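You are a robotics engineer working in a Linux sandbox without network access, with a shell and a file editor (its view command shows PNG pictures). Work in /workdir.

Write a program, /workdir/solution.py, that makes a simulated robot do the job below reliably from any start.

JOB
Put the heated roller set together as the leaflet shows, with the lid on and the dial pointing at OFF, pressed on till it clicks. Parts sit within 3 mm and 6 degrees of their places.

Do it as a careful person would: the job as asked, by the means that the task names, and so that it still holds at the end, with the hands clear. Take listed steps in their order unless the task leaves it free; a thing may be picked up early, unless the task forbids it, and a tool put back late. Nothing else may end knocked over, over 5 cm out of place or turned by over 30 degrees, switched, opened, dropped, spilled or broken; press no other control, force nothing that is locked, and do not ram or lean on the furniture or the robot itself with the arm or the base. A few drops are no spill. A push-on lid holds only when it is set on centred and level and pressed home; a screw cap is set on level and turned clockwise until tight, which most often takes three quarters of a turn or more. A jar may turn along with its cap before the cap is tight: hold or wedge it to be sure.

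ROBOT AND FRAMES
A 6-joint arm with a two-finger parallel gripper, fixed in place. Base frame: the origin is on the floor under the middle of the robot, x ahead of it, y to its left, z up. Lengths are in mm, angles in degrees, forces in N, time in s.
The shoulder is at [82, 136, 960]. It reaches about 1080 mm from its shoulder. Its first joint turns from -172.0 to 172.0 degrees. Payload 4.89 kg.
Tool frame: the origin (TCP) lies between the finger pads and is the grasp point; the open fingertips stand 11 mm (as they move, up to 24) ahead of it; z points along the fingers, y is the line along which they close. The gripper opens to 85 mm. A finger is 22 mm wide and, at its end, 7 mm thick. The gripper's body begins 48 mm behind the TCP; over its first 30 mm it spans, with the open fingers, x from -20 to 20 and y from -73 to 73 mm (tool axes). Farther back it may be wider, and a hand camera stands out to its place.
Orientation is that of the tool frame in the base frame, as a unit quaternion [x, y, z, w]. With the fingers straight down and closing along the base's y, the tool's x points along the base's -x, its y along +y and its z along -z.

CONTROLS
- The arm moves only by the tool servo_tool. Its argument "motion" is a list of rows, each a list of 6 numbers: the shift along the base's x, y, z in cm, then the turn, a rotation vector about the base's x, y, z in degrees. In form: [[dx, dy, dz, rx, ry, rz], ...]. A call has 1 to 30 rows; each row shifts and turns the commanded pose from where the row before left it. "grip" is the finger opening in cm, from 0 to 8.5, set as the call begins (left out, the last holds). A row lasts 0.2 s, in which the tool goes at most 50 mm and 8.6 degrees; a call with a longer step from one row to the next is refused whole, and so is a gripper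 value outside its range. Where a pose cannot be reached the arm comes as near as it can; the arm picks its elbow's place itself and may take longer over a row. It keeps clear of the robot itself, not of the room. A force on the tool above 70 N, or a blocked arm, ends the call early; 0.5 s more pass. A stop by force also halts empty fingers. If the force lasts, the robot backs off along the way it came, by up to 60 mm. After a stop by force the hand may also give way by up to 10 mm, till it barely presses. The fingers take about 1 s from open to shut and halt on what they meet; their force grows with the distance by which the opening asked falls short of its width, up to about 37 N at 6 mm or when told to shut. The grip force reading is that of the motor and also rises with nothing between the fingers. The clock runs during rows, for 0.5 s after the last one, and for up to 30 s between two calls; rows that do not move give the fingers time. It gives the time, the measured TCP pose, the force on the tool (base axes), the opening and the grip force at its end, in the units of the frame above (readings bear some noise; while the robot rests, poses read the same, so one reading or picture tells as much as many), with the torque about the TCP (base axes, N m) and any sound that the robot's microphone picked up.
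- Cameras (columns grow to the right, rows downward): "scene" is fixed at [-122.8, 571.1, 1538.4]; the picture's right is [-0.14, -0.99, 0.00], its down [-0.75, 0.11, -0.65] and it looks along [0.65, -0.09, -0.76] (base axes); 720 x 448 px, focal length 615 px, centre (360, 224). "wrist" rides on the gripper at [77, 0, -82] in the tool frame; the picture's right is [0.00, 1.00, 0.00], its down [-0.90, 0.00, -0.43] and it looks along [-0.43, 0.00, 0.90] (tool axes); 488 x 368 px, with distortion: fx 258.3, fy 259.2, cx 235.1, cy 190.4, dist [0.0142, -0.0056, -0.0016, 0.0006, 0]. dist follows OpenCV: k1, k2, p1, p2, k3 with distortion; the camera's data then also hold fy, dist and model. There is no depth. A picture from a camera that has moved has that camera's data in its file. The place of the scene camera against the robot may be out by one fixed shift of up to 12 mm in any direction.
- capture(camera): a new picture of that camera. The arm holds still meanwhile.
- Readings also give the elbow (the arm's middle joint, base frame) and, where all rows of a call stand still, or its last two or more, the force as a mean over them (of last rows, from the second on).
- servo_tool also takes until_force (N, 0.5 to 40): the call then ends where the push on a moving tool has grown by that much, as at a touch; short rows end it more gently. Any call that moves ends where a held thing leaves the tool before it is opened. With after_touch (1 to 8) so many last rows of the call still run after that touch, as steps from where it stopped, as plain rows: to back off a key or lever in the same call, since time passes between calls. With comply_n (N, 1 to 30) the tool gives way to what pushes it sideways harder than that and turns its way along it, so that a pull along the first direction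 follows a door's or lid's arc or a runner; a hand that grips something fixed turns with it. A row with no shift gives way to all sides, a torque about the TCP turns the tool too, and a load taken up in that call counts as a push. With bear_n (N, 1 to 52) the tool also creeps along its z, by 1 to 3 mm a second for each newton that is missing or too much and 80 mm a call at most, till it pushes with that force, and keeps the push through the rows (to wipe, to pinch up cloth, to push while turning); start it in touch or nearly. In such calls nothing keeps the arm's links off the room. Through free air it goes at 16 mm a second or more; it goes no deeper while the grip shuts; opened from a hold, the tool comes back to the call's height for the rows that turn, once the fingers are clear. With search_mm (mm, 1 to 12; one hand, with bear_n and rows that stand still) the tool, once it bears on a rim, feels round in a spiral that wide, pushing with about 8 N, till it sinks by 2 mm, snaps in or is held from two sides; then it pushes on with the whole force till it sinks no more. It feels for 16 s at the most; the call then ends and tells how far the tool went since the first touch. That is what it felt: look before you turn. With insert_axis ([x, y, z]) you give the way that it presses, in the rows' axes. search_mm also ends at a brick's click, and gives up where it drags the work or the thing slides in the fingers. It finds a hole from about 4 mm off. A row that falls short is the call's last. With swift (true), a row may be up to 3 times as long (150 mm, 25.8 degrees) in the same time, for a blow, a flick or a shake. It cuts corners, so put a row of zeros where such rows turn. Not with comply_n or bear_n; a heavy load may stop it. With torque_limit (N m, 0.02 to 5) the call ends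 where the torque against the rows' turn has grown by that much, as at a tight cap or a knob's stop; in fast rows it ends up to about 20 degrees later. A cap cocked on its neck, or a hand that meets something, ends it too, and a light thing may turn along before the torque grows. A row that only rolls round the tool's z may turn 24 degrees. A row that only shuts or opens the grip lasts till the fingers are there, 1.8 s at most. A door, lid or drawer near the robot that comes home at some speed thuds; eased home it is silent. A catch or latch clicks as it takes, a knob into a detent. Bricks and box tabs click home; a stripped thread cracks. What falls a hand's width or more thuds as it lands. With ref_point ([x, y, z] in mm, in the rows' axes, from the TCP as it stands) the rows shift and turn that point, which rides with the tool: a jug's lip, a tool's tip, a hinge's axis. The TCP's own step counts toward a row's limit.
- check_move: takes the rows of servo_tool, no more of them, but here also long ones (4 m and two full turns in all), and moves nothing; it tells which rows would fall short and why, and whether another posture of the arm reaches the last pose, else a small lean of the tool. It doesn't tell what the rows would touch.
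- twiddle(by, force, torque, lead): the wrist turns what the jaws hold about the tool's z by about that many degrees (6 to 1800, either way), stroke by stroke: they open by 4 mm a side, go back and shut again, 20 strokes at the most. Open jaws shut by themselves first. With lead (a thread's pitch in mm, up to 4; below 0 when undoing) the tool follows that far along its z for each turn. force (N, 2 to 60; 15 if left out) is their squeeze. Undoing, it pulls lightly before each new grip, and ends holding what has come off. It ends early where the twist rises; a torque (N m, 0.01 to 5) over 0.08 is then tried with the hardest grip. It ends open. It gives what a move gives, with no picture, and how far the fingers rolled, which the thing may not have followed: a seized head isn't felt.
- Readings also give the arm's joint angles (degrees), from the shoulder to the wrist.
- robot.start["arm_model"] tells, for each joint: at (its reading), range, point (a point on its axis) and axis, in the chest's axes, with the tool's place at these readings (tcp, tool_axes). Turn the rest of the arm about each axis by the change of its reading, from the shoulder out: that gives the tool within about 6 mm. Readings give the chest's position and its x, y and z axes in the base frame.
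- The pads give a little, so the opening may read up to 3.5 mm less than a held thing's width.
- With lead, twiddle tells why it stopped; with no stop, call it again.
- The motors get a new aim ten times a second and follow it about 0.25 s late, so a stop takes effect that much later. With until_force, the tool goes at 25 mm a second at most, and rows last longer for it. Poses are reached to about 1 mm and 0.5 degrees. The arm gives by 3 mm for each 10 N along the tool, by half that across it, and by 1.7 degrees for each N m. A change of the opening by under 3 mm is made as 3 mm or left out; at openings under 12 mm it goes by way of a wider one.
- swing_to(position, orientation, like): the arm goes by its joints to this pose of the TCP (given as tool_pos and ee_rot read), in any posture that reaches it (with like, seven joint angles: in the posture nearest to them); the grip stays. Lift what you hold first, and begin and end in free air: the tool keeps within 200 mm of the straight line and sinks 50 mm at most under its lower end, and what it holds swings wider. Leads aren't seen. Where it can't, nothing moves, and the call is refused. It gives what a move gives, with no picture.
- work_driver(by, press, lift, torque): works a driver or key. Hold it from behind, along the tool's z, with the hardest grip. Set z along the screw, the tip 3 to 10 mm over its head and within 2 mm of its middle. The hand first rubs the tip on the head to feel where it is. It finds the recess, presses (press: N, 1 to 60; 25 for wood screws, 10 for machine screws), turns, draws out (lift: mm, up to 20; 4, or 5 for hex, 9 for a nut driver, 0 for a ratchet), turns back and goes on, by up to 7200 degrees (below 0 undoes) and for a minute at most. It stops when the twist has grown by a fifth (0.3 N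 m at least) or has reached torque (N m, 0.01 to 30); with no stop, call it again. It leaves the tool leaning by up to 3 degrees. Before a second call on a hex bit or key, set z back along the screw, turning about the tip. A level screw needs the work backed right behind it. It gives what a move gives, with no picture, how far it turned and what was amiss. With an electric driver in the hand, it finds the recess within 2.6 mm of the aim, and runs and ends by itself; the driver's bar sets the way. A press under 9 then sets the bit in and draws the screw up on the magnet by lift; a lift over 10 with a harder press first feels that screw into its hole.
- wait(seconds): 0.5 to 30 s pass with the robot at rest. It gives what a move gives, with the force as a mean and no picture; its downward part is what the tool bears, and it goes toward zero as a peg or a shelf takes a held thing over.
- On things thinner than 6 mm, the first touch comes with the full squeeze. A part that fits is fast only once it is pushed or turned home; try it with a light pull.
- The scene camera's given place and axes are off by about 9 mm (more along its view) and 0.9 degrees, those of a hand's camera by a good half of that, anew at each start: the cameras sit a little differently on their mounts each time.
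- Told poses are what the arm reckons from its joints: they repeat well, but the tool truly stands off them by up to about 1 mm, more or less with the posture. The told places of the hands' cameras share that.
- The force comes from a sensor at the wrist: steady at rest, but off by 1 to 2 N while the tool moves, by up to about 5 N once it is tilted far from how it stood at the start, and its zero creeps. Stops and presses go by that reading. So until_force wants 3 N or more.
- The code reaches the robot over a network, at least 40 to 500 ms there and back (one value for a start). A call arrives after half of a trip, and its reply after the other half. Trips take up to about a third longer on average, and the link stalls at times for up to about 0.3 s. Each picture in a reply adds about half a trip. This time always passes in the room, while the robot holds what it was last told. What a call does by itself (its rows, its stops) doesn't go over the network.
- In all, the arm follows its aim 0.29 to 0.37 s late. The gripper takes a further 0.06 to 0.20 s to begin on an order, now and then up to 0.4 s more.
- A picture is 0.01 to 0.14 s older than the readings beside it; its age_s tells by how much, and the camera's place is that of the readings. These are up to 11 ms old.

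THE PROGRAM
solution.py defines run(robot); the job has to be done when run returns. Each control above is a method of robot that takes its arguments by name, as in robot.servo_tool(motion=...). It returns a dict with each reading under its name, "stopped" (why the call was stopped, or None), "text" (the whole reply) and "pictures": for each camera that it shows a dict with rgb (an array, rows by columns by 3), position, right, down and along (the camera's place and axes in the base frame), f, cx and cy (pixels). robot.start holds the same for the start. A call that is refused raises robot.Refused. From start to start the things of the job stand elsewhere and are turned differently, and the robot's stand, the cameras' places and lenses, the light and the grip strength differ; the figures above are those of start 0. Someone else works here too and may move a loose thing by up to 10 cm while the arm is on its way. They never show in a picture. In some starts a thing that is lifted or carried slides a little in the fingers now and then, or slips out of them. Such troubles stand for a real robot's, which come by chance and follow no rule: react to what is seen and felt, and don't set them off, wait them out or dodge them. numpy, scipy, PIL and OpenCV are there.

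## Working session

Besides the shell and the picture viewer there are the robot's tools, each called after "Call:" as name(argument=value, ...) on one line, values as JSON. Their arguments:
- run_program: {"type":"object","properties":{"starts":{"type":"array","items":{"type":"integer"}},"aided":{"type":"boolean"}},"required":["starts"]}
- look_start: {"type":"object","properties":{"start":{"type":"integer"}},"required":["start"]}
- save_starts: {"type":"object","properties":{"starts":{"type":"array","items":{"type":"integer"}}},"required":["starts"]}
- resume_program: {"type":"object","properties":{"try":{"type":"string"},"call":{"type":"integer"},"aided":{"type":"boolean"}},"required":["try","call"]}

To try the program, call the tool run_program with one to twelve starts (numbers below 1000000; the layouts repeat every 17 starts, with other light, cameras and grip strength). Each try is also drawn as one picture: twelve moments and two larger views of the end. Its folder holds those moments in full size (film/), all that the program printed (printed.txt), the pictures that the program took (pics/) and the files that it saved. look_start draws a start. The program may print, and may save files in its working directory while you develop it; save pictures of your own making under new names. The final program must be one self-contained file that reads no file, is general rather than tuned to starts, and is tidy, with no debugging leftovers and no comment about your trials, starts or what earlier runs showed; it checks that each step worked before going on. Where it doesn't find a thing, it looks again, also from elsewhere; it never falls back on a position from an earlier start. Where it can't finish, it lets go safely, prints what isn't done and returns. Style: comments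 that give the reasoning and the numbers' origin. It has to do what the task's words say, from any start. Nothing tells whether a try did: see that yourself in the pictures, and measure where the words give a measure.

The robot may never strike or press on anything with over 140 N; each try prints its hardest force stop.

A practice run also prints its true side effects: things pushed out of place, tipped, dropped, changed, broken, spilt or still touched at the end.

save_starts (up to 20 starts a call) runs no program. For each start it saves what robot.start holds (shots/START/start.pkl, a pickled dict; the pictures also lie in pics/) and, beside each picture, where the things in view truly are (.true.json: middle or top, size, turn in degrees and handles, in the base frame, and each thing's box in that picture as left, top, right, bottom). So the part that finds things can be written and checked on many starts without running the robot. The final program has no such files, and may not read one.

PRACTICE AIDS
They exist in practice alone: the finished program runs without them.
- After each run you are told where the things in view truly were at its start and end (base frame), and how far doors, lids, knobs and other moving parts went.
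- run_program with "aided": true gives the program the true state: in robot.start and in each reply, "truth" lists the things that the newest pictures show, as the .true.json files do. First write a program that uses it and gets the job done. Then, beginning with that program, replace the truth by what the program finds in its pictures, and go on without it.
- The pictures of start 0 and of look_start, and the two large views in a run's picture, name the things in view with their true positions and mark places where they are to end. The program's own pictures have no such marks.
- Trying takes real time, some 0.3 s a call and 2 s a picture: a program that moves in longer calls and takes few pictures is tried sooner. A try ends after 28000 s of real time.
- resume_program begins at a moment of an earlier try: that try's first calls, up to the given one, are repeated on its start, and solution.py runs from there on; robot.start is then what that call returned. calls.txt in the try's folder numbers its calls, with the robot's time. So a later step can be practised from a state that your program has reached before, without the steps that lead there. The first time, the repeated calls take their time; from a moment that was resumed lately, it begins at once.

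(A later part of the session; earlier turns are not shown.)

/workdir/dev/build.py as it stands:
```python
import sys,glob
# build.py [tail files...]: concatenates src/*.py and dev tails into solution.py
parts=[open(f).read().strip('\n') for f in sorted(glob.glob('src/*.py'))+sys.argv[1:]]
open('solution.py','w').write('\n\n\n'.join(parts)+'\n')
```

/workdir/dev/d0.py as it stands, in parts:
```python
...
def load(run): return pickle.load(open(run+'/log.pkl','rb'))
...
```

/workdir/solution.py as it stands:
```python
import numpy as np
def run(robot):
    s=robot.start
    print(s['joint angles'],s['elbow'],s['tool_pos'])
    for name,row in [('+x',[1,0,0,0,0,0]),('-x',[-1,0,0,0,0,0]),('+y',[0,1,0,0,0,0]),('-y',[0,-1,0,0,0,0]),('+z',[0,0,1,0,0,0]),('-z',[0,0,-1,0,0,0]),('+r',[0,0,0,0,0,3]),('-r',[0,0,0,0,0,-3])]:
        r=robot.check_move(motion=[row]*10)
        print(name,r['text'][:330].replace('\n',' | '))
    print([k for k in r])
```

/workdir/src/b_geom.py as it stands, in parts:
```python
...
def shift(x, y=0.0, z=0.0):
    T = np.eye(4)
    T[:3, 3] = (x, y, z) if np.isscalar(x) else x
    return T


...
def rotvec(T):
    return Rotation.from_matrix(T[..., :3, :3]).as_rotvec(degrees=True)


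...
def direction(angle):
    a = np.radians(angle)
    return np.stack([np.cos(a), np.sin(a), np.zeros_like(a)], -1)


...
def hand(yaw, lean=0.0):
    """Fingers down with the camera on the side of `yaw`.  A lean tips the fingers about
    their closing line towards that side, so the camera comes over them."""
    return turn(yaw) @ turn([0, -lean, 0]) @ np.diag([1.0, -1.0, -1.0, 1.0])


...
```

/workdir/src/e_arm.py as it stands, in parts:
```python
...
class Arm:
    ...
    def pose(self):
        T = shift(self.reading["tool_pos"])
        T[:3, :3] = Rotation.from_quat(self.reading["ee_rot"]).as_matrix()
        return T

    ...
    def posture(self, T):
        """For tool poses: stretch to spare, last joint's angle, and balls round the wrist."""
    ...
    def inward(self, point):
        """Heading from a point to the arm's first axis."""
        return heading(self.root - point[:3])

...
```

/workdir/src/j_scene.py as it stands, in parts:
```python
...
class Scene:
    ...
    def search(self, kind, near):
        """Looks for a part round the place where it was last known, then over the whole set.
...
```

```bash
cd /workdir && cat src/b_geom.py src/i_plan.py; ls runs; cat runs/022_start3403/notes.txt | head -60
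```

```text
# ---------------------------------------------------------------- geometry

UP = np.array([0.0, 0.0, 1.0])
inv = np.linalg.inv
norm = np.linalg.norm


def shift(x, y=0.0, z=0.0):
    T = np.eye(4)
    T[:3, 3] = (x, y, z) if np.isscalar(x) else x
    return T


def turn(rotvec):
    """A rotation by a vector in degrees; a plain number turns about z."""
    T = np.eye(4)
    vector = rotvec * UP if np.ndim(rotvec) == 0 else rotvec
    T[:3, :3] = cv2.Rodrigues(np.radians(np.asarray(vector, float)))[0]
    return T


def rotvec(T):
    return Rotation.from_matrix(T[..., :3, :3]).as_rotvec(degrees=True)


def motion(six):
    return shift(six[:3]) @ turn(six[3:6])


def apply(T, points):
    return np.asarray(points, float) @ T[:3, :3].T + T[:3, 3]


def wrap(angle):
    return (angle + 180.0) % 360.0 - 180.0


def heading(vector):
    return float(np.degrees(np.arctan2(vector[1], vector[0])))


def direction(angle):
    a = np.radians(angle)
    return np.stack([np.cos(a), np.sin(a), np.zeros_like(a)], -1)


def unit(v):
    return v / (norm(v, axis=-1, keepdims=True) + 1e-9)


def apart(points, distance, count):
    """The first so many points that keep a distance from each other."""
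    chosen = []
    for point in points:
        if len(chosen) < count and all(norm(point - other) > distance for other in chosen):
            chosen.append(point)
    return chosen


def tilt(T):
    """Angle between a part's axis and the vertical."""
    return float(np.degrees(np.arccos(np.clip(T[2, 2], -1, 1))))


def hand(yaw, lean=0.0):
    """Fingers down with the camera on the side of `yaw`.  A lean tips the fingers about
    their closing line towards that side, so the camera comes over them."""
    return turn(yaw) @ turn([0, -lean, 0]) @ np.diag([1.0, -1.0, -1.0, 1.0])


class Failed(Exception):
    """A step that cannot be finished."""


class Slipped(Exception):
    """The part has left the fingers."""

# ---------------------------------------------------------------- choosing a grasp

# By how much the fingers are wider than a part to come round it (with room, and without), and to
# let go of it between its neighbours; the opening changes by no less than 3 mm.
OPEN, RELEASE = (20.0, 8.0), 6.0
DETOUR = 12.0   # the cost of setting a part down on the way; a grasp with ample room costs about 1


def pinch(point, width, spin, lean, back=0.0):
    """The tool's pose that has the pads' middle, 11 mm from their tip, `back` short of a point."""
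    return shift(point) @ hand(spin, lean) @ shift(0, 0, 11 - back - fingertip(width))


def grasps_of(kind, hold, tumbling):
    """Poses of the tool in a part's frame.  A leaning pad reaches lower with its corner and is set
    higher by as much.  A round part that is to be turned over is held at its middle."""
    spins, width, point = hold
    if tumbling and kind.round:
        return np.array([pinch(kind.middle + higher * UP, width, spin, lean, back) for spin in spins
                         for lean in range(-150, 151, 15) for back in (0, 6, 12) for higher in (0, 4)])
    return np.array([pinch(point + 11 * (abs(direction(lean)).sum() - 1) * UP, width, spin, lean)
                     for spin in spins for lean in range(-60, 61, 10)])


def gaps(arm, poses, balls, things, table):
    """For each tool pose, the free space between hand or wrist and the table, then each thing."""
    points = np.einsum("mij,nj->mni", poses[:, :3, :3], balls[:, :3]) + poses[:, None, :3, 3]
    points = np.concatenate([points, arm.posture(poses)[2]], 1)
    radii = np.concatenate([balls[:, 3], np.full(4, 65.0)])
    return np.stack([(distance - radii).min(-1) for distance in
                     (points[..., 2] - table, *(thing.distance(points) for thing in things))], -1)


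def clearance(a, b):
    """The free space between two things, roughly."""
    return min(a.distance(apply(b.pose, b.kind.box)).min(), b.distance(apply(a.pose, a.kind.box)).min())


def effort(arm, poses, balls, things, table, lift):
    """How bad each tool pose is: infinite where it or the way up from it is out of reach, or
    where the hand touches something; else growing as room and reach get tight, and as the
    fingers lean or close askew."""
    cost = np.full(len(poses), np.inf)
    lean, skew = np.degrees([np.arccos(-poses[:, 2, 2].clip(-1, 1)), np.arcsin(abs(poses[:, 2, 1]).clip(0, 1))])
    ok = (lean < 66) & (skew < 35) & arm.reaches(poses) & arm.reaches(shift(0, 0, lift) @ poses)
    if ok.any():
        spare, roll, _ = arm.posture(poses[ok])
        # Only the leaflet stands high enough to meet the wrist.
        near = [thing for thing in things if thing.kind is LEAFLET or thing.distance(poses[ok, :3, 3]).min() < 220]
        room = gaps(arm, poses[ok], balls, near, table)
        # Hand and parts are known to about 2 mm together, and a touch is enough to turn a clamp.
        tight = (np.maximum(10 - room, 0) ** 2 / 10 + 8 * np.maximum(4.5 - room, 0)).sum(-1)
        tight += np.maximum(30 - spare, 0) / 10 + np.maximum(abs(roll) - 150, 0) ** 2 / 15
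        cost[ok] = np.where(room.min(-1) > 0.5, tight + abs(roll) / 90 + lean[ok] / 10 + skew[ok] / 3, np.inf)
    return cost


class Plan:
    """The best grasp that serves both to take a part and to set it down at one of the targets;
    false if there is none.  `extras` is what each target costs afterwards."""

    def __init__(self, arm, part, targets, others, table, extras=0.0):
        kind, targets = part.kind, np.array(targets)
        self.cost, self.seats = np.inf, False
        # On the table a part may leave at a slant; off or onto a post it goes straight.
        lift = lambda pose: kind.entry + 12 if pose[2, 3] > table + DECK else 10
        for (rank, hold), margin in itertools.product(enumerate(kind.holds), OPEN):
            handicap, width = 15 * rank + OPEN[0] - margin, hold[1]
            if handicap >= self.cost or not len(targets):
                continue
            grasps = grasps_of(kind, hold, not part.upright or tilt(targets[0]) > 45)
            narrow = hand_balls(width + RELEASE)
            both = np.vstack([hand_balls(width + margin), narrow])
            take = handicap + effort(arm, part.pose @ grasps, both, others, table, lift(part.pose))
            take[gaps(arm, part.pose @ grasps, both, [part], table)[:, 1] < 2.5] = np.inf
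            order, batch = np.argsort(take), max(60 // len(targets), 1)
            for tried in np.split(order, range(batch, len(order), batch)):
                if take[tried[0]] >= self.cost:
                    break
                poses = (targets @ grasps[tried, None]).reshape(-1, 4, 4)
                put = effort(arm, poses, narrow, others, table, lift(targets[0])).reshape(len(tried), -1)
                cost = take[tried, None] + put + extras
                if cost.min() < self.cost:
                    i, j = np.unravel_index(cost.argmin(), cost.shape)
                    self.cost, self.grasp, self.target = cost[i, j], grasps[tried[i]], targets[j]
                    self.width, self.point, self.opening = width, hold[2], min(width + margin, 85)

    def __bool__(self):
        return bool(self.cost < np.inf)


def stops(kind, turns, spots, others, table):
    """The poses, of those given turns, in which a part can rest on spots of the table."""
    poses = []
    for spot, turned in itertools.product(spots, turns):
        stop = Thing(kind, turned)
        stop.pose = shift(*(spot - stop.middle)[:2], table - stop.surface()[:, 2].min()) @ turned
        if all(clearance(stop, other) > 10 for other in others):
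            poses.append(stop.pose)
    return poses


def route(arm, part, seat, others, table, spots):
    """The next move of a part.  It goes to its seat if it stands and one good grasp serves both
    ends.  Else it is stood on a free spot of the table; and if the hand cannot do that at once,
    it is first laid down there with its top towards the robot."""
    kind = part.kind
    standing = stops(kind, [turn(yaw) for yaw in np.arange(0.0, 360.0, 30.0)], spots, others, table)
    if part.upright and seat is not None:
        seats = [seat @ turn(yaw) for yaw in np.arange(0.0, 360.0, kind.period)]
        plan = Plan(arm, part, seats, others, table)
        plan.seats = True
        if plan.cost < DETOUR + 15 or not Plan(arm, part, standing, others, table):
            return plan
        extras = [DETOUR + Plan(arm, Thing(kind, stop), seats, others, table).cost for stop in standing]
        return min(plan, Plan(arm, part, standing, others, table, np.array(extras)), key=lambda plan: plan.cost)
    plan = Plan(arm, part, standing, others, table)
    if not plan and kind.bore and not part.upright:
        part.pose = part.pose @ OTHER_END
        plan = Plan(arm, part, standing, others, table)
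    if not plan and kind.round and not part.upright:
        lying = [turn(arm.inward(part.place) + yaw) @ turn([0, 90, 0]) @ turn(spin) for yaw in (-40, 0, 40)
                 for spin in ((90, 270) if kind.bore else range(0, 360, 20))]
        plan = Plan(arm, part, stops(kind, lying, spots, others, table), others, table)
    return plan
002_start7
003_start0
004_start0
005_start0
006_start0
007_start0
008_start0
010_start1
010_start16
011_start0
011_start10
011_start11
011_start13
011_start2
011_start3
011_start4
011_start5
011_start6
011_start7
011_start8
011_start9
012_start0
012_start2
013_start0
013_start1
013_start2
013_start3
013_start4
013_start5
014_start3
015_start1
015_start10
015_start11
015_start12
015_start6
015_start7
015_start8
015_start9
016_start10
016_start11
016_start3
016_start6
017_start13
017_start14
017_start15
017_start16
017_start2
018_start14
019_start0
019_start5
020_start1701
020_start1707
020_start1708
020_start1713
020_start1714
020_start1716
021_start1701
022_start3400
022_start3402
022_start3403
022_start3404
022_start3405
022_start3406
022_start3409
022_start3410
022_start3411
022_start3412
022_start3414
022_start3416
023_start3403
    #2 t2 [-209.9, -746.0, 1101.6] F [-0.2, 0.0, -0.2] w 85.1 {} ["out of reach, approached as far as the arm can: row 1 (row 1: the arm would meet the robot's body; short by 11.0 mm and 2.0 degrees)"]
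    #3 t3 [-209.7, -746.0, 1100.6] F [0.0, 0.5, 0.0] w 85.1 {} ["out of reach, approached as far as the arm can: row 1 (row 1: the arm would meet the robot's body; short by 9.0 mm and 0.0 degrees)"]
  pic 0 #4 t3 look_at<survey<run lag [0. 0. 0.]
    find base []
    #5 t4 [-209.7, -746.0, 1100.5] F [-0.1, 0.6, 0.1] w 85.1 {} ["out of reach, approached as far as the arm can: row 1 (row 1: the arm would meet the robot's body; short by 6.0 mm and 2.0 degrees)"]
    #6 t5 [-209.7, -746.0, 1100.5] F [0.0, 0.4, -0.1] w 85.1 {} ["out of reach, approached as far as the arm can: row 1 (row 1: the arm would meet the robot's body; short by 10.0 mm and 0.0 degrees)"]
  pic 1 #7 t5 look_at<scan<survey lag [0. 0. 0.]
    #8 t6 [-209.7, -746.0, 1100.5] F [0.0, 0.6, -0.2] w 85.1 {} ["out of reach, approached as far as the arm can: row 1 (row 1: the arm would meet the robot's body; short by 13.0 mm and 2.0 degrees)"]
    #9 t7 [-209.7, -746.0, 1100.5] F [0.1, 0.4, 0.0] w 85.1 {} ["out of reach, approached as far as the arm can: row 1 (row 1: the arm would meet the robot's body; short by 10.0 mm and 0.0 degrees)"]
  pic 2 #10 t7 look_at<scan<survey lag [0. 0. 0.]
    #11 t8 [-209.7, -746.0, 1100.5] F [-0.1, 0.6, -0.2] w 85.1 {} ["out of reach, approached as far as the arm can: row 1 (row 1: the arm would meet the robot's body; short by 13.0 mm and 1.0 degrees)"]
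    #12 t9 [-209.7, -746.0, 1100.5] F [0.0, 0.6, -0.3] w 85.1 {} ["out of reach, approached as far as the arm can: row 1 (row 1: the arm would meet the robot's body; short by 10.0 mm and 0.0 degrees)"]
  pic 3 #13 t9 look_at<scan<survey lag [0. 0. 0.]
    #14 t10 [-209.7, -746.0, 1100.5] F [-0.1, 0.4, -0.1] w 85.1 {} ["out of reach, approached as far as the arm can: row 1 (row 1: the arm would meet the robot's body; short by 13.0 mm and 1.0 degrees)"]
    #15 t11 [-209.7, -746.0, 1100.5] F [-0.1, 0.4, -0.1] w 85.1 {} ["out of reach, approached as far as the arm can: row 1 (row 1: the arm would meet the robot's body; short by 10.0 mm and 0.0 degrees)"]
  pic 4 #16 t11 look_at<scan<survey lag [0. 0. 0.]
    #17 t12 [-209.7, -746.0, 1100.5] F [0.0, 0.5, -0.1] w 85.1 {} ["out of reach, approached as far as the arm can: row 1 (row 1: the arm would meet the robot's body; short by 13.0 mm and 2.0 degrees)"]
    #18 t13 [-209.7, -746.0, 1100.5] F [0.1, 0.6, -0.1] w 85.1 {} ["out of reach, approached as far as the arm can: row 1 (row 1: the arm would meet the robot's body; short by 10.0 mm and 0.0 degrees)"]
  pic 5 #19 t13 look_at<scan<survey lag [0. 0. 0.]
    #20 t14 [-209.7, -746.0, 1100.5] F [-0.1, 0.4, 0.1] w 85.1 {} ["out of reach, approached as far as the arm can: row 1 (row 1: the arm would meet the robot's body; short by 6.0 mm and 2.0 degrees)"]
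    #21 t15 [-209.7, -746.0, 1100.5] F [0.1, 0.5, 0.0] w 85.1 {} ["out of reach, approached as far as the arm can: row 1 (row 1: the arm would meet the robot's body; short by 10.0 mm and 0.0 degrees)"]
  pic 6 #22 t15 look_at<scan<survey lag [0. 0. 0.]
    find base []
    #23 t19 [-209.7, -746.0, 1100.5] F [-0.2, 0.7, 0.1] w 85.1 {} ["out of reach, approached as far as the arm can: row 1 (row 1: the arm would meet the robot's body; short by 7.0 mm and 2.0 degrees)"]
    #24 t20 [-209.7, -746.0, 1100.5] F [0.0, 0.6, 0.1] w 85.1 {} ["out of reach, approached as far as the arm can: row 1 (row 1: the arm would meet the robot's body; short by 10.0 mm and 0.0 degrees)"]
  pic 7 #25 t20 look_at<scan<survey lag [0. 0. 0.]
    #26 t21 [-209.7, -746.0, 1100.5] F [-0.1, 0.7, 0.1] w 85.1 {} ["out of reach, approached as far as the arm can: row 1 (row 1: the arm would meet the robot's body; short by 13.0 mm and 2.0 degrees)"]
    #27 t22 [-209.7, -746.0, 1100.5] F [-0.2, 0.6, 0.0] w 85.1 {} ["out of reach, approached as far as the arm can: row 1 (row 1: the arm would meet the robot's body; short by 10.0 mm and 0.0 degrees)"]
  pic 8 #28 t22 look_at<scan<survey lag [-0.  0.  0.]
    #29 t23 [-209.7, -746.0, 1100.5] F [0.0, 0.5, 0.1] w 85.1 {} ["out of reach, approached as far as the arm can: row 1 (row 1: the arm would meet the robot's body; short by 13.0 mm and 1.0 degrees)"]
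    #30 t24 [-209.7, -746.0, 1100.5] F [-0.2, 0.6, 0.0] w 85.1 {} ["out of reach, approached as far as the arm can: row 1 (row 1: the arm would meet the robot's body; short by 10.0 mm and 0.0 degrees)"]
  pic 9 #31 t24 look_at<scan<survey lag [-0.  0.  0.]
    #32 t25 [-209.7, -746.0, 1100.5] F [0.0, 0.7, -0.1] w 85.1 {} ["out of reach, approached as far as the arm can: row 1 (row 1: the arm would meet the robot's body; short by 13.0 mm and 1.0 degrees)"]
    #33 t26 [-209.7, -746.0, 1100.5] F [-0.1, 0.5, 0.1] w 85.1 {} ["out of reach, approached as far as the arm can: row 1 (row 1: the arm would meet the robot's body; short by 10.0 mm and 0.0 degrees)"]
  pic 10 #34 t26 look_at<scan<survey lag [-0.  0.  0.]
    #35 t27 [-209.7, -746.0, 1100.5] F [-0.2, 1.0, -0.1] w 85.1 {} ["out of reach, approached as far as the arm can: row 1 (row 1: the arm would meet the robot's body; short by 13.0 mm and 2.0 degrees)"]
    #36 t28 [-209.7, -746.0, 1100.5] F [-0.2, 0.7, 0.2] w 85.1 {} ["out of reach, approached as far as the arm can: row 1 (row 1: the arm would meet the robot's body; short by 10.0 mm and 0.0 degrees)"]
  pic 11 #37 t28 look_at<scan<survey lag [0. 0. 0.]
    #38 t29 [-209.7, -746.0, 1100.5] F [-0.1, 0.7, 0.1] w 85.1 {} ["out of reach, approached as far as the arm can: row 1 (row 1: the arm would meet the robot's body; short by 9.0 mm and 2.0 degrees)"]
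    #39 t30 [-209.7, -746.0, 1100.5] F [-0.2, 0.6, 0.1] w 85.1 {} ["out of reach, approached as far as the arm can: row 1 (row 1: the arm would meet the robot's body; short by 10.0 mm and 0.0 degrees)"]
  pic 12 #40 t30 look_at<scan<survey lag [-0.  0.  0.]
    find base []
    #41 t34 [-209.7, -746.0, 1100.5] F [-0.1, 1.0, -0.1] w 85.1 {} ["out of reach, approached as far as the arm can: row 1 (row 1: the arm would meet the robot's body; short by 5.0 mm and 2.0 degrees)"]
    #42 t35 [-209.7, -746.0, 1100.5] F [-0.1, 0.7, 0.0] w 85.1 {} ["out of reach, approached as far as the arm can: row 1 (row 1: the arm would meet the robot's body; short by 10.0 mm and 0.0 degrees)"]
  pic 13 #43 t35 look_at<scan<survey lag [0. 0. 0.]
    #44 t36 [-209.7, -746.0, 1100.5] F [-0.1, 0.7, 0.2] w 85.1 {} ["out of reach, approached as far as the arm can: row 1 (row 1: the arm would meet the robot's body; short by 13.0 mm and 2.0 degrees)"]
    #45 t37 [-209.7, -746.0, 1100.5] F [0.0, 0.7, -0.1] w 85.1 {} ["out of reach, approached as far as the arm can: row 1 (row 1: the arm would meet the robot's body; short by 10.0 mm and 0.0 degrees)"]
  pic 14 #46 t37 look_at<scan<survey lag [0. 0. 0.]
    #47 t38 [-209.7, -746.0, 1100.5] F [-0.1, 0.7, -0.1] w 85.1 {} ["out of reach, approached as far as the arm can: row 1 (row 1: the arm would meet the robot's body; short by 13.0 mm and 0.0 degrees)"]
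    #48 t39 [-209.7, -746.0, 1100.5] F [0.0, 0.7, -0.2] w 85.1 {} ["out of reach, approached as far as the arm can: row 1 (row 1: the arm would meet the robot's body; short by 10.0 mm and 0.0 degrees)"]
  pic 15 #49 t39 look_at<scan<survey lag [-0.  0.  0.]
    #50 t40 [-209.7, -746.0, 1100.5] F [0.0, 0.8, -0.1] w 85.1 {} ["out of reach, approached as far as the arm can: row 1 (row 1: the arm would meet the robot's body; short by 13.0 mm and 1.0 degrees)"]
  pic 16 #52 t42 look_at<scan<survey lag [0. 0. 0.]
  pic 17 #55 t48 look_at<scan<survey lag [-0.5  0.3  0.3]
  pic 18 #57 t51 look_at<scan<survey lag [-0.2  0.2 -0.2]
    find base []
```

```bash
cd /workdir && cat > /tmp/st.py <<'E'
import pickle,glob,numpy as np,os
np.set_printoptions(suppress=True,precision=0,linewidth=200)
S={}
for f in glob.glob('shots/*/start.pkl'):
    S[int(f.split('/')[1])]=pickle.load(open(f,'rb'))
for f in glob.glob('runs/02[02]*/log.pkl'):
    S[int(f.split('start')[1].split('/')[0])]=pickle.load(open(f,'rb'))['start']
for n in sorted(S,key=lambda n:(n%17,n)):
    s=S[n]
    print(n%17,n,np.array(s['tool_pos']),np.array(s['joint angles']),'cam',np.array(s['pictures']['scene']['position']),'chest',np.array(s['chest position']))
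print(S[3403]['text'])
print(S[3403]['arm_model'])
E
python /tmp/st.py; ls runs/022_start3403 runs/022_start3403/*/ | head -50; cat runs/023_start3403/printed.txt
```

```text
0 0 [ 557.   56. 1026.] [ -9.   1.   0. 106. 107.  90.  -9.] cam [-123.  571. 1538.] chest [  0.   0. 960.]
0 17 [ 521.  207. 1055.] [  9.   1.   0. 102. 103.  90.   9.] cam [ -58.  772. 1528.] chest [ -0.   0. 960.]
0 34 [ 516.  288. 1081.] [18.  5.  0. 94. 99. 90. 18.] cam [ -46.  825. 1510.] chest [ -0.  -0. 960.]
0 3400 [ 598.  136. 1054.] [  0.   8.   0.  95. 102.  90.   0.] cam [-372.  573. 1783.] chest [  0.   0. 960.]
1 1 [ -10.  479. 1046.] [ 82.  -2.   0. 106. 104.  90.  82.] cam [ 626. -176. 1608.] chest [ -0.  -0. 960.]
1 18 [ 245.  394. 1058.] [ 47.  -9.   0. 111. 102.  90.  47.] cam [ 993.  -23. 1548.] chest [ -0.  -0. 960.]
1 35 [ 204.  465. 1100.] [57. -3.  0. 99. 96. 90. 57.] cam [ 732.  -94. 1600.] chest [  0.   0. 960.]
1 52 [ 355.  459. 1083.] [43.  5.  0. 93. 99. 90. 43.] cam [ 860.  -96. 1554.] chest [  0.  -0. 960.]
1 1701 [  34.  602. 1029.] [ 80.  15.   0.  90. 105.  90.  80.] cam [ 947. -320. 1777.] chest [ -0.  -0. 960.]
1 1718 [ 448.  237. 1049.] [ 14.  -6.   0. 110. 103.  90.  14.] cam [ 691. -117. 1586.] chest [  0.  -0. 960.]
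2 2 [ 520.  208. 1032.] [  9.   2.   0. 105. 106.  90.   9.] cam [ 441. -481. 1344.] chest [  0.   0. 960.]
2 19 [ 524.  209. 1098.] [ 9.  0.  0. 96. 97. 90.  9.] cam [ 439. -420. 1429.] chest [  0.  -0. 960.]
2 3402 [ 470.  422. 1029.] [ 33.  13.   0.  92. 105.  90.  33.] cam [ 596. -419. 1482.] chest [  0.  -0. 960.]
3 3 [ 238. -420.  994.] [-84.  -4.   0. 116. 112.  90. -84.] cam [-194. -888. 1585.] chest [ -0.  -0. 960.]
3 20 [ 247. -404. 1089.] [-83.  -9.   0. 106.  97.  90. -83.] cam [-354. -932. 1402.] chest [  0.   0. 960.]
3 3403 [-211. -747. 1102.] [-120.   45.    0.   33.   78.   90. -120.] cam [ 283.  -56. 1666.] chest [  0.  -0. 960.]
3 5001 [ 111. -532. 1004.] [-99.   7.   0. 104. 110.  90. -99.] cam [ 415.   34. 1546.] chest [  0.   0. 960.]
4 4 [ 338.  410. 1101.] [40. -2.  0. 98. 96. 90. 40.] cam [-595.  697. 2225.] chest [  0.  -0. 960.]
4 21 [ 514.  150. 1092.] [  2.  -4.   0. 101.  97.  90.   2.] cam [-397.  891. 1814.] chest [  0.  -0. 960.]
4 3404 [ 158.  603. 1045.] [ 68.  15.   0.  87. 102.  90.  68.] cam [ 748. -259. 1824.] chest [  0.   0. 960.]
4 5002 [  23.  521. 1009.] [ 79.   5.   0. 105. 110.  90.  79.] cam [ 498. -233. 1902.] chest [ -0.  -0. 960.]
5 5 [ 166.  480. 1029.] [ 62.  -0.   0. 107. 107.  90.  62.] cam [ 616.  -82. 1540.] chest [ -0.   0. 960.]
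5 3405 [ 380.  223. 1105.] [ 15. -17.   0. 110.  93.  90.  15.] cam [ 753.  -42. 1512.] chest [ -0.   0. 960.]
5 5003 [ 340.  536. 1102.] [50. 14.  0. 81. 94. 90. 50.] cam [ 504.  -88. 1565.] chest [  0.  -0. 960.]
6 6 [ 106.  603. 1088.] [73. 14.  0. 83. 96. 90. 73.] cam [ 647.  -77. 1560.] chest [ -0.   0. 960.]
6 3406 [167. 439. 999.] [ 59.  -4.   0. 116. 111.  90.  59.] cam [ 500. -106. 1559.] chest [ -0.  -0. 960.]
7 7 [ 432.  254. 1005.] [ 17.  -5.   0. 115. 110.  90.  17.] cam [-268.  781. 1410.] chest [ -0.   0. 960.]
7 1707 [ 493.  218. 1060.] [ 11.  -2.   0. 104. 102.  90.  11.] cam [-300.  577. 1424.] chest [  0.  -0. 960.]
8 8 [  12.  591. 1068.] [ 82.  12.   0.  87. 100.  90.  82.] cam [ 911. -146. 1366.] chest [  0.  -0. 960.]
8 25 [ 372.  459. 1098.] [42.  7.  0. 90. 96. 90. 42.] cam [ 897.  -64. 1415.] chest [ -0.  -0. 960.]
8 42 [ 243.  595. 1042.] [ 60.  17.   0.  85. 102.  90.  60.] cam [ 787.  -19. 1526.] chest [  0.  -0. 960.]
8 59 [448. 348. 993.] [ 27.   6.   0. 107. 112.  90.  27.] cam [  67.  851. 1606.] chest [  0.   0. 960.]
8 1708 [ 418.  315. 1050.] [ 25.  -3.   0. 107. 104.  90.  25.] cam [ -14.  795. 1565.] chest [  0.   0. 960.]
8 1725 [ 523.  201. 1083.] [ 8. -0.  0. 99. 99. 90.  8.] cam [ 942.  -59. 1384.] chest [ -0.   0. 960.]
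9 9 [ 300.  571. 1046.] [ 55.  16.   0.  85. 102.  90.  55.] cam [ 870.   90. 1518.] chest [  0.  -0. 960.]
9 3409 [ 537.  228. 1060.] [ 11.   4.   0.  98. 102.  90.  11.] cam [ -99.  743. 1530.] chest [ -0.  -0. 960.]
10 10 [ 238.  528. 1044.] [ 57.   8.   0.  96. 104.  90.  58.] cam [ 504.  -23. 1631.] chest [  0.   0. 960.]
10 3410 [ 147.  462. 1000.] [ 63.  -2.   0. 113. 111.  90.  63.] cam [ 592. -135. 1526.] chest [  0.  -0. 960.]
11 11 [178. 564. 992.] [ 65.  13.   0.  98. 111.  90.  65.] cam [ 682.  -73. 1496.] chest [ -0.   0. 960.]
11 3411 [ 422.  476. 1036.] [ 40.  14.   0.  90. 104.  90.  40.] cam [ 905.  -83. 1363.] chest [  0.   0. 960.]
12 12 [  17.  552. 1074.] [ 80.   7.   0.  93. 100.  90.  80.] cam [ 653.  -75. 1544.] chest [  0.  -0. 960.]
12 3412 [ 266.  550. 1050.] [ 56.  12.   0.  90. 102.  90.  56.] cam [ 698.   81. 1616.] chest [  0.   0. 960.]
13 13 [ 539.  152. 1073.] [  2.  -0.   0. 101. 100.  90.   2.] cam [ -85.  746. 1502.] chest [ -0.  -0. 960.]
13 1713 [  95.  598. 1001.] [ 74.  16.   0.  93. 109.  90.  74.] cam [ 688.   -6. 1580.] chest [  0.  -0. 960.]
14 14 [ 124.  537. 1006.] [ 69.   8.   0. 102. 110.  90.  69.] cam [ 736.  -15. 1568.] chest [  0.  -0. 960.]
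14 1714 [  75.  602. 1041.] [ 76.  14.   0.  89. 103.  90.  76.] cam [ 705. -147. 1439.] chest [  0.  -0. 960.]
14 3414 [ 605.  101. 1035.] [ -4.   8.   0.  97. 105.  90.  -4.] cam [ -85.  746. 1467.] chest [ -0.   0. 960.]
15 15 [348. 299. 993.] [ 27. -10.   0. 121. 111.  90.  27.] cam [-252.  442. 1344.] chest [  0.   0. 960.]
16 16 [ 107.  602. 1070.] [73. 14.  0. 85. 99. 90. 73.] cam [ 634.  -19. 1499.] chest [ -0.  -0. 960.]
16 33 [  77.  513. 1066.] [ 73.   2.   0. 100. 101.  90.  73.] cam [ -58.  895. 1566.] chest [ -0.  -0. 960.]
16 50 [ 389.  475. 1063.] [ 42.  10.   0.  90. 101.  90.  42.] cam [  -2.  863. 1588.] chest [  0.   0. 960.]
16 67 [ 320.  332. 1039.] [ 33. -11.   0. 115. 104.  90.  33.] cam [ 597.  108. 1632.] chest [ -0.   0. 960.]
16 1716 [ 484.  371. 1023.] [ 27.  10.   0.  97. 107.  90.  27.] cam [-228.  809. 1357.] chest [  0.  -0. 960.]
16 1733 [ 142.  494. 1072.] [ 65.  -0.   0. 101. 100.  90.  65.] cam [-182.  912. 1399.] chest [ -0.   0. 960.]
16 3416 [ 560.  190. 1013.] [  6.   6.   0. 103. 109.  90.   6.] cam [-211.  872. 1882.] chest [  0.  -0. 960.]
time: 0.0
tool_pos: [-210.9, -746.8, 1101.5]
ee_rot: [0.0, 1.0, 0.0, 0.0]
ft_force: [0.0, 0.0, 0.0]
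wrist_torque: [0.0, 0.0, 0.0]
gripper_width: 85.1
grasp_force: 0.0
joint angles: [-119.7, 44.8, 0.0, 33.1, 78.0, 90.0, -119.6]
elbow: [-82.1, -264.1, 1261.9]
chest position: [0.0, -0.1, 960.0]
chest axes: [[1.0, 0.0, 0.0], [0.0, 1.0, 0.0], [0.0, 0.0, 1.0]]
{'at': [-119.65, 44.81, 0.0, 33.12, 77.97, 89.98, -119.64], 'range': [[-170.0, 170.0], [-95.0, 112.0], [0.0, 0.0], [2.0, 164.0], [-66.0, 273.0], [-170.0, 170.0], [-175.0, 175.0]], 'point': [[60.0, 0.0, 0.0], [179.9, -68.3, 0.0], [179.9, -68.3, 0.0], [-82.1, -263.8, 301.5], [-271.8, -596.9, 383.5], [-161.4, -659.7, 383.5], [-210.9, -746.7, 283.5]], 'axis': [[0.0, 0.0, 1.0], [0.869, -0.4947, 0.0], [0.0, 0.0, 0.0], [0.869, -0.4947, 0.0], [-0.869, 0.4947, 0.0], [0.4947, 0.869, -0.0006], [-0.0001, -0.0007, -1.0]], 'slides': [False, False, False, False, False, False, False], 'tcp': [-210.9, -746.8, 141.5], 'tool_axes': [[-1.0, 0.0002, 0.0001], [0.0002, 1.0, -0.0007], [-0.0001, -0.0007, -1.0]]}
runs/022_start3403:
calls.txt
film
film.png
log.pkl
notes.txt
pics
printed.txt
solution.py

runs/022_start3403/film/:
00_0s.png
01_5s.png
02_10s.png
03_10s.png
04_15s.png
05_21s.png
06_26s.png
07_34s.png
08_39s.png
09_39s.png
10_48s.png
11_51s.png

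runs/022_start3403/pics/:
000_scene.json
000_scene.png
000_wrist.json
000_wrist.png
004_wrist.json
004_wrist.png
008_wrist.json
008_wrist.png
011_wrist.json
011_wrist.png
014_wrist.json
014_wrist.png
018_wrist.json
018_wrist.png
021_wrist.json
021_wrist.png
024_wrist.json
024_wrist.png
028_wrist.json
028_wrist.png
032_wrist.json
032_wrist.png
035_wrist.json
035_wrist.png
038_wrist.json
[-119.7, 44.8, 0.0, 33.1, 78.0, 90.0, -119.6] [-82.1, -264.1, 1261.9] [-210.9, -746.8, 1101.5]
+x would fall short: row 2, 3, 4, 5, 6, 7, 8, 9, 10 (row 2: the arm would meet the robot's body; short by 10.0 mm and 0.0 degrees; another posture of the arm reaches the last pose)
-x every row is in reach
+y would fall short: row 1, 2, 3, 4, 5, 6, 7, 8, 9, 10 (row 1: the arm would meet the robot's body; short by 10.0 mm and 0.0 degrees; no clear posture reaches the last pose from here)
-y would fall short: row 5, 6, 7, 8, 9, 10 (row 5: joint 3 at its end (1 is at the shoulder); short by 8.0 mm and 0.0 degrees; no clear posture reaches the last pose from here; it does with the tool turned by [-21.0, 21.0, 0.0] degrees about the base axes)
+z would fall short: row 8, 9, 10 (row 8: joint 3 at its end (1 is at the shoulder); short by 11.0 mm and 0.0 degrees; no clear posture reaches the last pose from here)
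-z would fall short: row 1, 2, 3, 4, 5, 6, 7, 8, 9, 10 (row 1: the arm would meet the robot's body; short by 6.0 mm and 0.0 degrees; no clear posture reaches the last pose from here; it does with the tool turned by [0.0, 15.0, 0.0] degrees about the base axes)
+r every row is in reach
-r every row is in reach
['stopped', 'text', 'every row is in reach', 'pictures']
```

Call:
look_start(start=3403)

```text
time: 0.0
tool_pos: [-210.9, -746.8, 1101.5]
ee_rot: [0.0, 1.0, 0.0, 0.0]
ft_force: [0.0, 0.0, 0.0]
wrist_torque: [0.0, 0.0, 0.0]
gripper_width: 85.1
grasp_force: 0.0
joint angles: [-119.7, 44.8, 0.0, 33.1, 78.0, 90.0, -119.6]
elbow: [-82.1, -264.1, 1261.9]
chest position: [0.0, -0.1, 960.0]
chest axes: [[1.0, 0.0, 0.0], [0.0, 1.0, 0.0], [0.0, 0.0, 1.0]]
pictures: runs/024_start3403/pics/000_scene.png, runs/024_start3403/pics/000_wrist.png
```

View /workdir/runs/024_start3403/pics/000_scene.png

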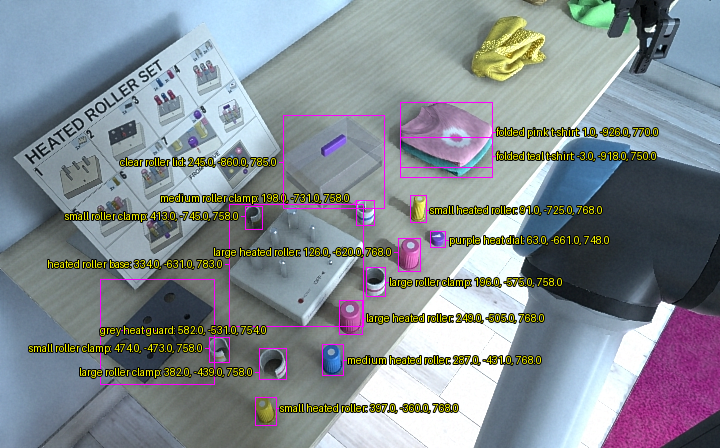

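View /workdir/runs/022_start3403/film.png

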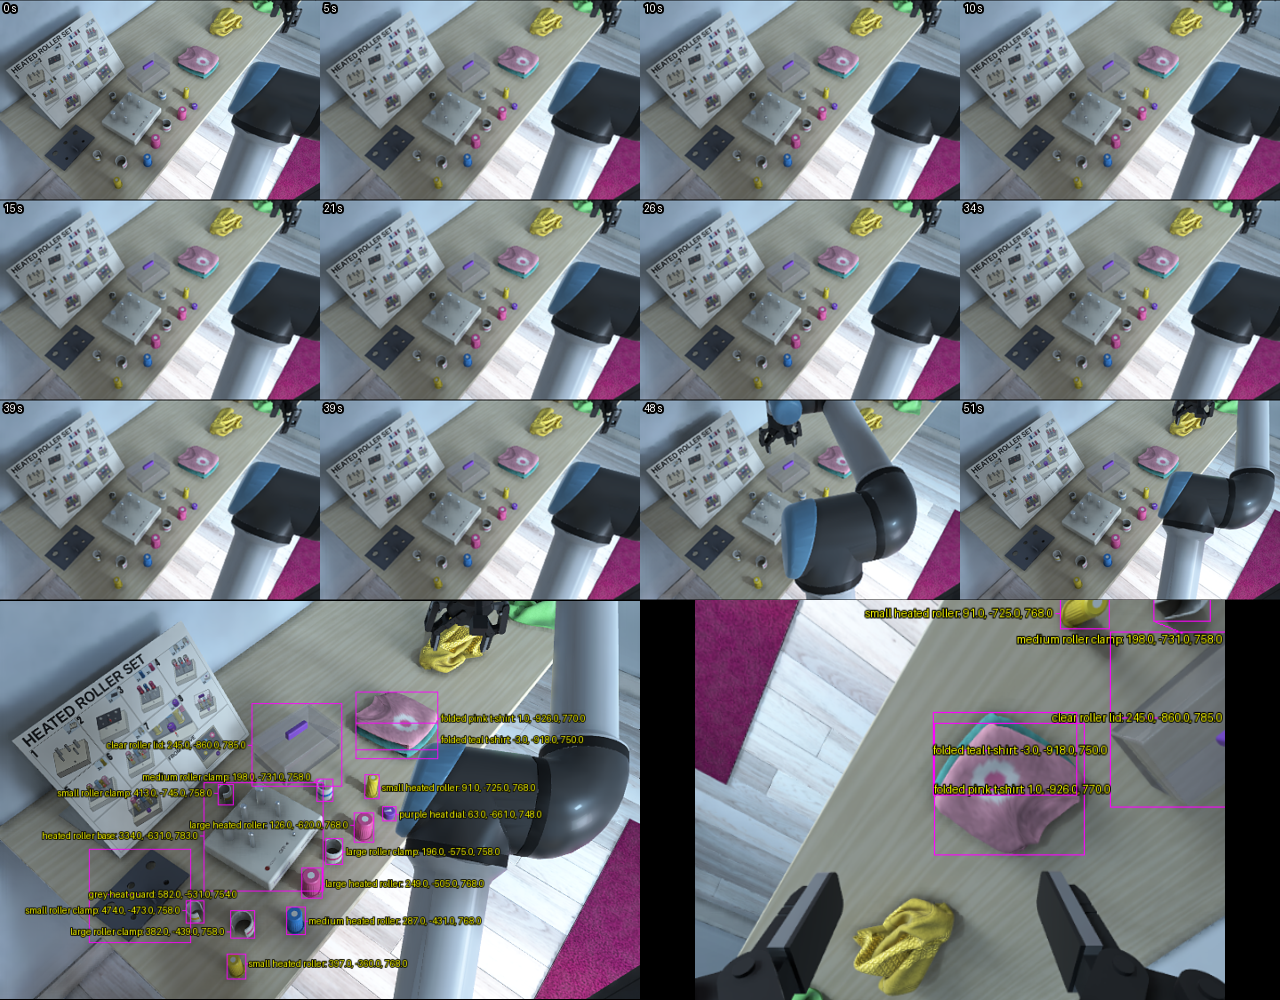

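Call:
save_starts(starts=[37,54,71,88,105,122,139,156,173,190,207,224])

```text
shots/37: start.pkl, pics/000_scene.true.json, pics/000_wrist.true.json
shots/54: start.pkl, pics/000_scene.true.json, pics/000_wrist.true.json
shots/71: start.pkl, pics/000_scene.true.json, pics/000_wrist.true.json
shots/88: start.pkl, pics/000_scene.true.json, pics/000_wrist.true.json
shots/105: start.pkl, pics/000_scene.true.json, pics/000_wrist.true.json
shots/122: start.pkl, pics/000_scene.true.json, pics/000_wrist.true.json
shots/139: start.pkl, pics/000_scene.true.json, pics/000_wrist.true.json
shots/156: start.pkl, pics/000_scene.true.json, pics/000_wrist.true.json
shots/173: start.pkl, pics/000_scene.true.json, pics/000_wrist.true.json
shots/190: start.pkl, pics/000_scene.true.json, pics/000_wrist.true.json
shots/207: start.pkl, pics/000_scene.true.json, pics/000_wrist.true.json
shots/224: start.pkl, pics/000_scene.true.json, pics/000_wrist.true.json
```

```bash
cd /workdir && python /tmp/st.py | grep '^3 '; sed -n 60,80p runs/022_start3403/notes.txt | cut -c1-260; sed -n 45,62p runs/022_start3403/calls.txt | cut -c1-600
```

```text
3 3 [ 238. -420.  994.] [-84.  -4.   0. 116. 112.  90. -84.] cam [-194. -888. 1585.] chest [ -0.  -0. 960.]
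3 20 [ 247. -404. 1089.] [-83.  -9.   0. 106.  97.  90. -83.] cam [-354. -932. 1402.] chest [  0.   0. 960.]
3 37 [ 428. -304.  994.] [-56.  -1.   0. 113. 112.  90. -56.] cam [-283. -943. 1477.] chest [  0.  -0. 960.]
3 54 [  56. -477. 1025.] [-107.   -2.    0.  110.  108.   90. -107.] cam [-405. -855. 1384.] chest [ -0.   0. 960.]
3 71 [ 482. -192. 1058.] [-41.  -5.   0. 108. 102.  90. -41.] cam [-604. -599. 1695.] chest [  0.  -0. 960.]
3 88 [ 419. -133.  996.] [-41. -15.   0. 125. 110.  90. -41.] cam [ -548. -1048.  1600.] chest [  0.  -0. 960.]
3 105 [  36. -588. 1009.] [-106.   14.    0.   94.  108.   90. -106.] cam [ 454.   22. 1548.] chest [ -0.   0. 960.]
3 122 [  20. -580. 1058.] [-107.   11.    0.   90.  101.   90. -107.] cam [ -318. -1036.  1352.] chest [  0.  -0. 960.]
3 139 [ 497. -338. 1074.] [-52.   7.   0.  93. 100.  90. -52.] cam [ -318. -1032.  1358.] chest [  0.   0. 960.]
3 156 [ -28. -560. 1012.] [-113.   11.    0.   98.  108.   90. -113.] cam [ 482.  112. 1437.] chest [ -0.   0. 960.]
3 173 [ 360. -534. 1095.] [-73.  15.   0.  80.  95.  90. -73.] cam [-369. -822. 1452.] chest [ -0.   0. 960.]
3 190 [ 397. -250. 1050.] [-55. -12.   0. 114. 102.  90. -55.] cam [-346. -884. 1446.] chest [ -0.   0. 960.]
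3 207 [ 272. -363. 1026.] [-78. -11.   0. 117. 106.  90. -78.] cam [-460. -648. 1385.] chest [ -0.  -0. 960.]
3 224 [-148. -762. 1060.] [-115.   42.    0.   44.   86.   90. -115.] cam [ 449.  149. 1401.] chest [ -0.  -0. 960.]
3 3403 [-211. -747. 1102.] [-120.   45.    0.   33.   78.   90. -120.] cam [ 283.  -56. 1666.] chest [  0.  -0. 960.]
3 5001 [ 111. -532. 1004.] [-99.   7.   0. 104. 110.  90. -99.] cam [ 415.   34. 1546.] chest [  0.   0. 960.]
45 37.3 s servo_tool
46 37.4 s capture
47 38.4 s servo_tool
48 39.3 s servo_tool
49 39.4 s capture
50 40.4 s servo_tool
51 42.1 s servo_tool
52 42.2 s capture
53 43.8 s servo_tool
54 47.5 s servo_tool
55 47.6 s capture
56 51.0 s servo_tool
57 51.1 s capture
```

```bash
cd /workdir && cat > dev/t_probe.py <<'E'
def run(robot):
    arm=Arm(robot)
    def probe(tag):
        for name,row in (('+x',[1,0,0,0,0,0]),('+y',[0,1,0,0,0,0]),('-z',[0,0,-1,0,0,0])):
            print(tag,name,robot.check_move(motion=[row]*10)['text'][:150])
    probe('start')
    for r in (30,60,-30,-60):
        print(r,robot.check_move(motion=[[0,0,0,0,0,r]]+[[0,1,0,0,0,0]]*10)['text'][:170])
    p=arm.pose[:3,3]; a=arm.inward(p)
    pos=np.array([*(arm.root-520*direction(a))[:2],1100.])
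    T=shift(pos)@hand(a)
    print(T[:3,3],arm.posture(T)[:2])
    j=robot.start['joint angles']
    r=robot.swing_to(position=pos.tolist(),orientation=Rotation.from_matrix(T[:3,:3]).as_quat().tolist(),like=j)
    print(r['text'])
    probe('after')
E
python dev/build.py dev/t_probe.py
```

```text
(no output)
```

Call:
run_program(starts=[3403,224])

```text
start 3403: the program crashed; ended at 1 s after 8 calls; force stops 0; side effects: none; picture: runs/026_start3403/film.png
truly, at the start (base frame, mm): heated roller base middle [334.0, -631.0, 783.0], turned -129.0 degrees; grey heat guard middle [582.0, -531.0, 754.0], turned -131.0 degrees; large heated roller middle [126.0, -620.0, 768.0], turned 174.0 degrees; large roller clamp middle [382.0, -439.0, 758.0], turned 152.0 degrees; medium heated roller middle [287.0, -431.0, 768.0], turned 179.0 degrees; medium roller clamp middle [198.0, -731.0, 758.0], turned -50.0 degrees; large heated roller middle [249.0, -505.0, 768.0], turned -22.0 degrees; large roller clamp middle [196.0, -575.0, 758.0], turned 85.0 degrees; small heated roller middle [91.0, -725.0, 768.0], turned 22.0 degrees; small roller clamp middle [474.0, -473.0, 758.0], turned -104.0 degrees; small heated roller middle [397.0, -360.0, 768.0], turned -112.0 degrees; small roller clamp middle [413.0, -745.0, 758.0], turned 126.0 degrees; clear roller lid middle [245.0, -860.0, 785.0], turned -143.0 degrees; purple heat dial middle [63.0, -661.0, 748.0], turned -178.0 degrees; folded pink t-shirt middle [1.0, -926.0, 770.0], turned -134.0 degrees; folded teal t-shirt middle [-3.0, -918.0, 750.0], turned -136.0 degrees
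truly, at the end (base frame, mm): heated roller base middle [334.0, -631.0, 783.0], turned -129.0 degrees; grey heat guard middle [582.0, -531.0, 754.0], turned -131.0 degrees; large heated roller middle [126.0, -620.0, 768.0], turned 174.0 degrees; large roller clamp middle [382.0, -439.0, 758.0], turned 152.0 degrees; medium heated roller middle [287.0, -431.0, 768.0], turned 179.0 degrees; medium roller clamp middle [198.0, -731.0, 758.0], turned -50.0 degrees; large heated roller middle [249.0, -505.0, 768.0], turned -22.0 degrees; large roller clamp middle [196.0, -575.0, 758.0], turned 85.0 degrees; small heated roller middle [91.0, -725.0, 768.0], turned 22.0 degrees; small roller clamp middle [474.0, -473.0, 758.0], turned -104.0 degrees; small heated roller middle [397.0, -360.0, 768.0], turned -112.0 degrees; small roller clamp middle [413.0, -745.0, 758.0], turned 126.0 degrees; clear roller lid middle [245.0, -860.0, 785.0], turned -143.0 degrees; purple heat dial middle [63.0, -661.0, 748.0], turned -178.0 degrees; folded pink t-shirt middle [1.0, -926.0, 770.0], turned -134.0 degrees; folded teal t-shirt middle [-3.0, -918.0, 750.0], turned -136.0 degrees
start +x would fall short: row 2, 3, 4, 5, 6, 7, 8, 9, 10 (row 2: the arm would meet the robot's body; short by 10.0 mm and 0.0 degrees; another posture of the
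start +y would fall short: row 1, 2, 3, 4, 5, 6, 7, 8, 9, 10 (row 1: the arm would meet the robot's body; short by 10.0 mm and 0.0 degrees; no clear posture re
start -z would fall short: row 1, 2, 3, 4, 5, 6, 7, 8, 9, 10 (row 1: the arm would meet the robot's body; short by 6.0 mm and 0.0 degrees; no clear posture rea
30 would fall short: row 2, 3, 4, 5, 6, 7, 8, 9, 10, 11 (row 2: the arm would meet the robot's body; short by 10.0 mm and 0.0 degrees; no clear posture reaches the last pose
60 would fall short: row 1, 2, 3, 4, 5, 6, 7, 8, 9, 10, 11 (row 1: joint 6 at its end (1 is at the shoulder); short by 2.0 mm and 4.0 degrees; no clear posture reaches the l
-30 would fall short: row 2, 3, 4, 5, 6, 7, 8, 9, 10, 11 (row 2: the arm would meet the robot's body; short by 10.0 mm and 0.0 degrees; no clear posture reaches the last pose
-60 would fall short: row 2, 3, 4, 5, 6, 7, 8, 9, 10, 11 (row 2: the arm would meet the robot's body; short by 10.0 mm and 0.0 degrees; no clear posture reaches the last pose
[-117.3436603  -488.92433056 1100.        ] (np.float64(262.0913784751957), np.float64(-14.930939568638761))
Traceback (most recent call last):
  File "solution.py", line 1997, in run
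    r=robot.swing_to(position=pos.tolist(),orientation=Rotation.from_matrix(T[:3,:3]).as_quat().tolist(),like=j)
Refused: it found no way there; nothing moved

start 224: the program crashed; ended at 1 s after 8 calls; force stops 0; side effects: none; picture: runs/026_start224/film.png
truly, at the start (base frame, mm): heated roller base middle [334.0, -631.0, 783.0], turned -129.0 degrees; grey heat guard middle [582.0, -531.0, 754.0], turned -131.0 degrees; large heated roller middle [126.0, -620.0, 768.0], turned 174.0 degrees; large roller clamp middle [382.0, -439.0, 758.0], turned 152.0 degrees; medium heated roller middle [287.0, -431.0, 768.0], turned 179.0 degrees; medium roller clamp middle [198.0, -731.0, 758.0], turned -50.0 degrees; large heated roller middle [249.0, -505.0, 768.0], turned -22.0 degrees; large roller clamp middle [196.0, -575.0, 758.0], turned 85.0 degrees; small heated roller middle [91.0, -725.0, 768.0], turned 22.0 degrees; small roller clamp middle [474.0, -473.0, 758.0], turned -104.0 degrees; small heated roller middle [397.0, -360.0, 768.0], turned -112.0 degrees; small roller clamp middle [413.0, -745.0, 758.0], turned 126.0 degrees; clear roller lid middle [245.0, -860.0, 785.0], turned -143.0 degrees; purple heat dial middle [63.0, -661.0, 748.0], turned -178.0 degrees; folded pink t-shirt middle [1.0, -926.0, 770.0], turned -134.0 degrees; folded teal t-shirt middle [-3.0, -918.0, 750.0], turned -136.0 degrees
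truly, at the end (base frame, mm): heated roller base middle [334.0, -631.0, 783.0], turned -129.0 degrees; grey heat guard middle [582.0, -531.0, 754.0], turned -131.0 degrees; large heated roller middle [126.0, -620.0, 768.0], turned 174.0 degrees; large roller clamp middle [382.0, -439.0, 758.0], turned 152.0 degrees; medium heated roller middle [287.0, -431.0, 768.0], turned 179.0 degrees; medium roller clamp middle [198.0, -731.0, 758.0], turned -50.0 degrees; large heated roller middle [249.0, -505.0, 768.0], turned -22.0 degrees; large roller clamp middle [196.0, -575.0, 758.0], turned 85.0 degrees; small heated roller middle [91.0, -725.0, 768.0], turned 22.0 degrees; small roller clamp middle [474.0, -473.0, 758.0], turned -104.0 degrees; small heated roller middle [397.0, -360.0, 768.0], turned -112.0 degrees; small roller clamp middle [413.0, -745.0, 758.0], turned 126.0 degrees; clear roller lid middle [245.0, -860.0, 785.0], turned -143.0 degrees; purple heat dial middle [63.0, -661.0, 748.0], turned -178.0 degrees; folded pink t-shirt middle [1.0, -926.0, 770.0], turned -134.0 degrees; folded teal t-shirt middle [-3.0, -918.0, 750.0], turned -136.0 degrees
start +x every row is in reach
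start +y would fall short: row 2, 3, 4, 5, 6, 7, 8, 9, 10 (row 2: the arm would meet the robot's body; short by 6.0 mm and 0.0 degrees; no clear posture reache
start -z every row is in reach
30 would fall short: row 3, 4, 5, 6, 7, 8, 9, 10, 11 (row 3: the arm would meet the robot's body; short by 6.0 mm and 0.0 degrees; no clear posture reaches the last pose fro
60 would fall short: row 3, 4, 5, 6, 7, 8, 9, 10, 11 (row 3: the arm would meet the robot's body; short by 6.0 mm and 0.0 degrees; no clear posture reaches the last pose fro
-30 would fall short: row 3, 4, 5, 6, 7, 8, 9, 10, 11 (row 3: the arm would meet the robot's body; short by 6.0 mm and 0.0 degrees; no clear posture reaches the last pose fro
-60 would fall short: row 3, 4, 5, 6, 7, 8, 9, 10, 11 (row 3: the arm would meet the robot's body; short by 6.0 mm and 0.0 degrees; no clear posture reaches the last pose fro
[ -76.85416248 -501.69542458 1100.        ] (np.float64(261.86657100271407), np.float64(-14.928595035764435))
Traceback (most recent call last):
  File "solution.py", line 1997, in run
    r=robot.swing_to(position=pos.tolist(),orientation=Rotation.from_matrix(T[:3,:3]).as_quat().tolist(),like=j)
Refused: it found no way there; nothing moved
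```

```bash
cd /workdir && cat > dev/t_probe.py <<'E'
import re
def run(robot):
    arm=Arm(robot)
    def rows_of(poses):
        return [[*((b[:3, 3] - a[:3, 3]) / 10).tolist(), *rotvec(b @ inv(a)).tolist()] for a, b in zip(poses, poses[1:])]
    a0=arm.inward(arm.pose[:3,3])+180
    for sign in (-1,1):
      for z in (800,950,1100):
        out=[]
        for r in (350,450,550,650,750,820):
            P=lambda a: shift(*(arm.root+r*direction(a))[:2],z)@hand(a+180)
            angs=[a0,0]+[sign*a for a in np.arange(60,172,4)]
            poses=[arm.pose]+[P(a) for a in angs]
            try: t=robot.check_move(motion=rows_of(poses)[:30])['text']
            except robot.Refused as e: t='REF '+str(e)
            m=re.search(r'short: row ([\d, ]+)\(row (\d+): (.*?);',t)
            if m:
                rr=[int(x) for x in m[1].replace(',',' ').split()]
                out.append('r%d:%d..%d(%s)'%(r,angs[rr[0]-1],angs[rr[-1]-1],m[3][-12:]))
            else: out.append('r%d:%s'%(r,t[:20]))
        print(sign,z,' '.join(out))
E
python dev/build.py dev/t_probe.py
```

```text
(no output)
```

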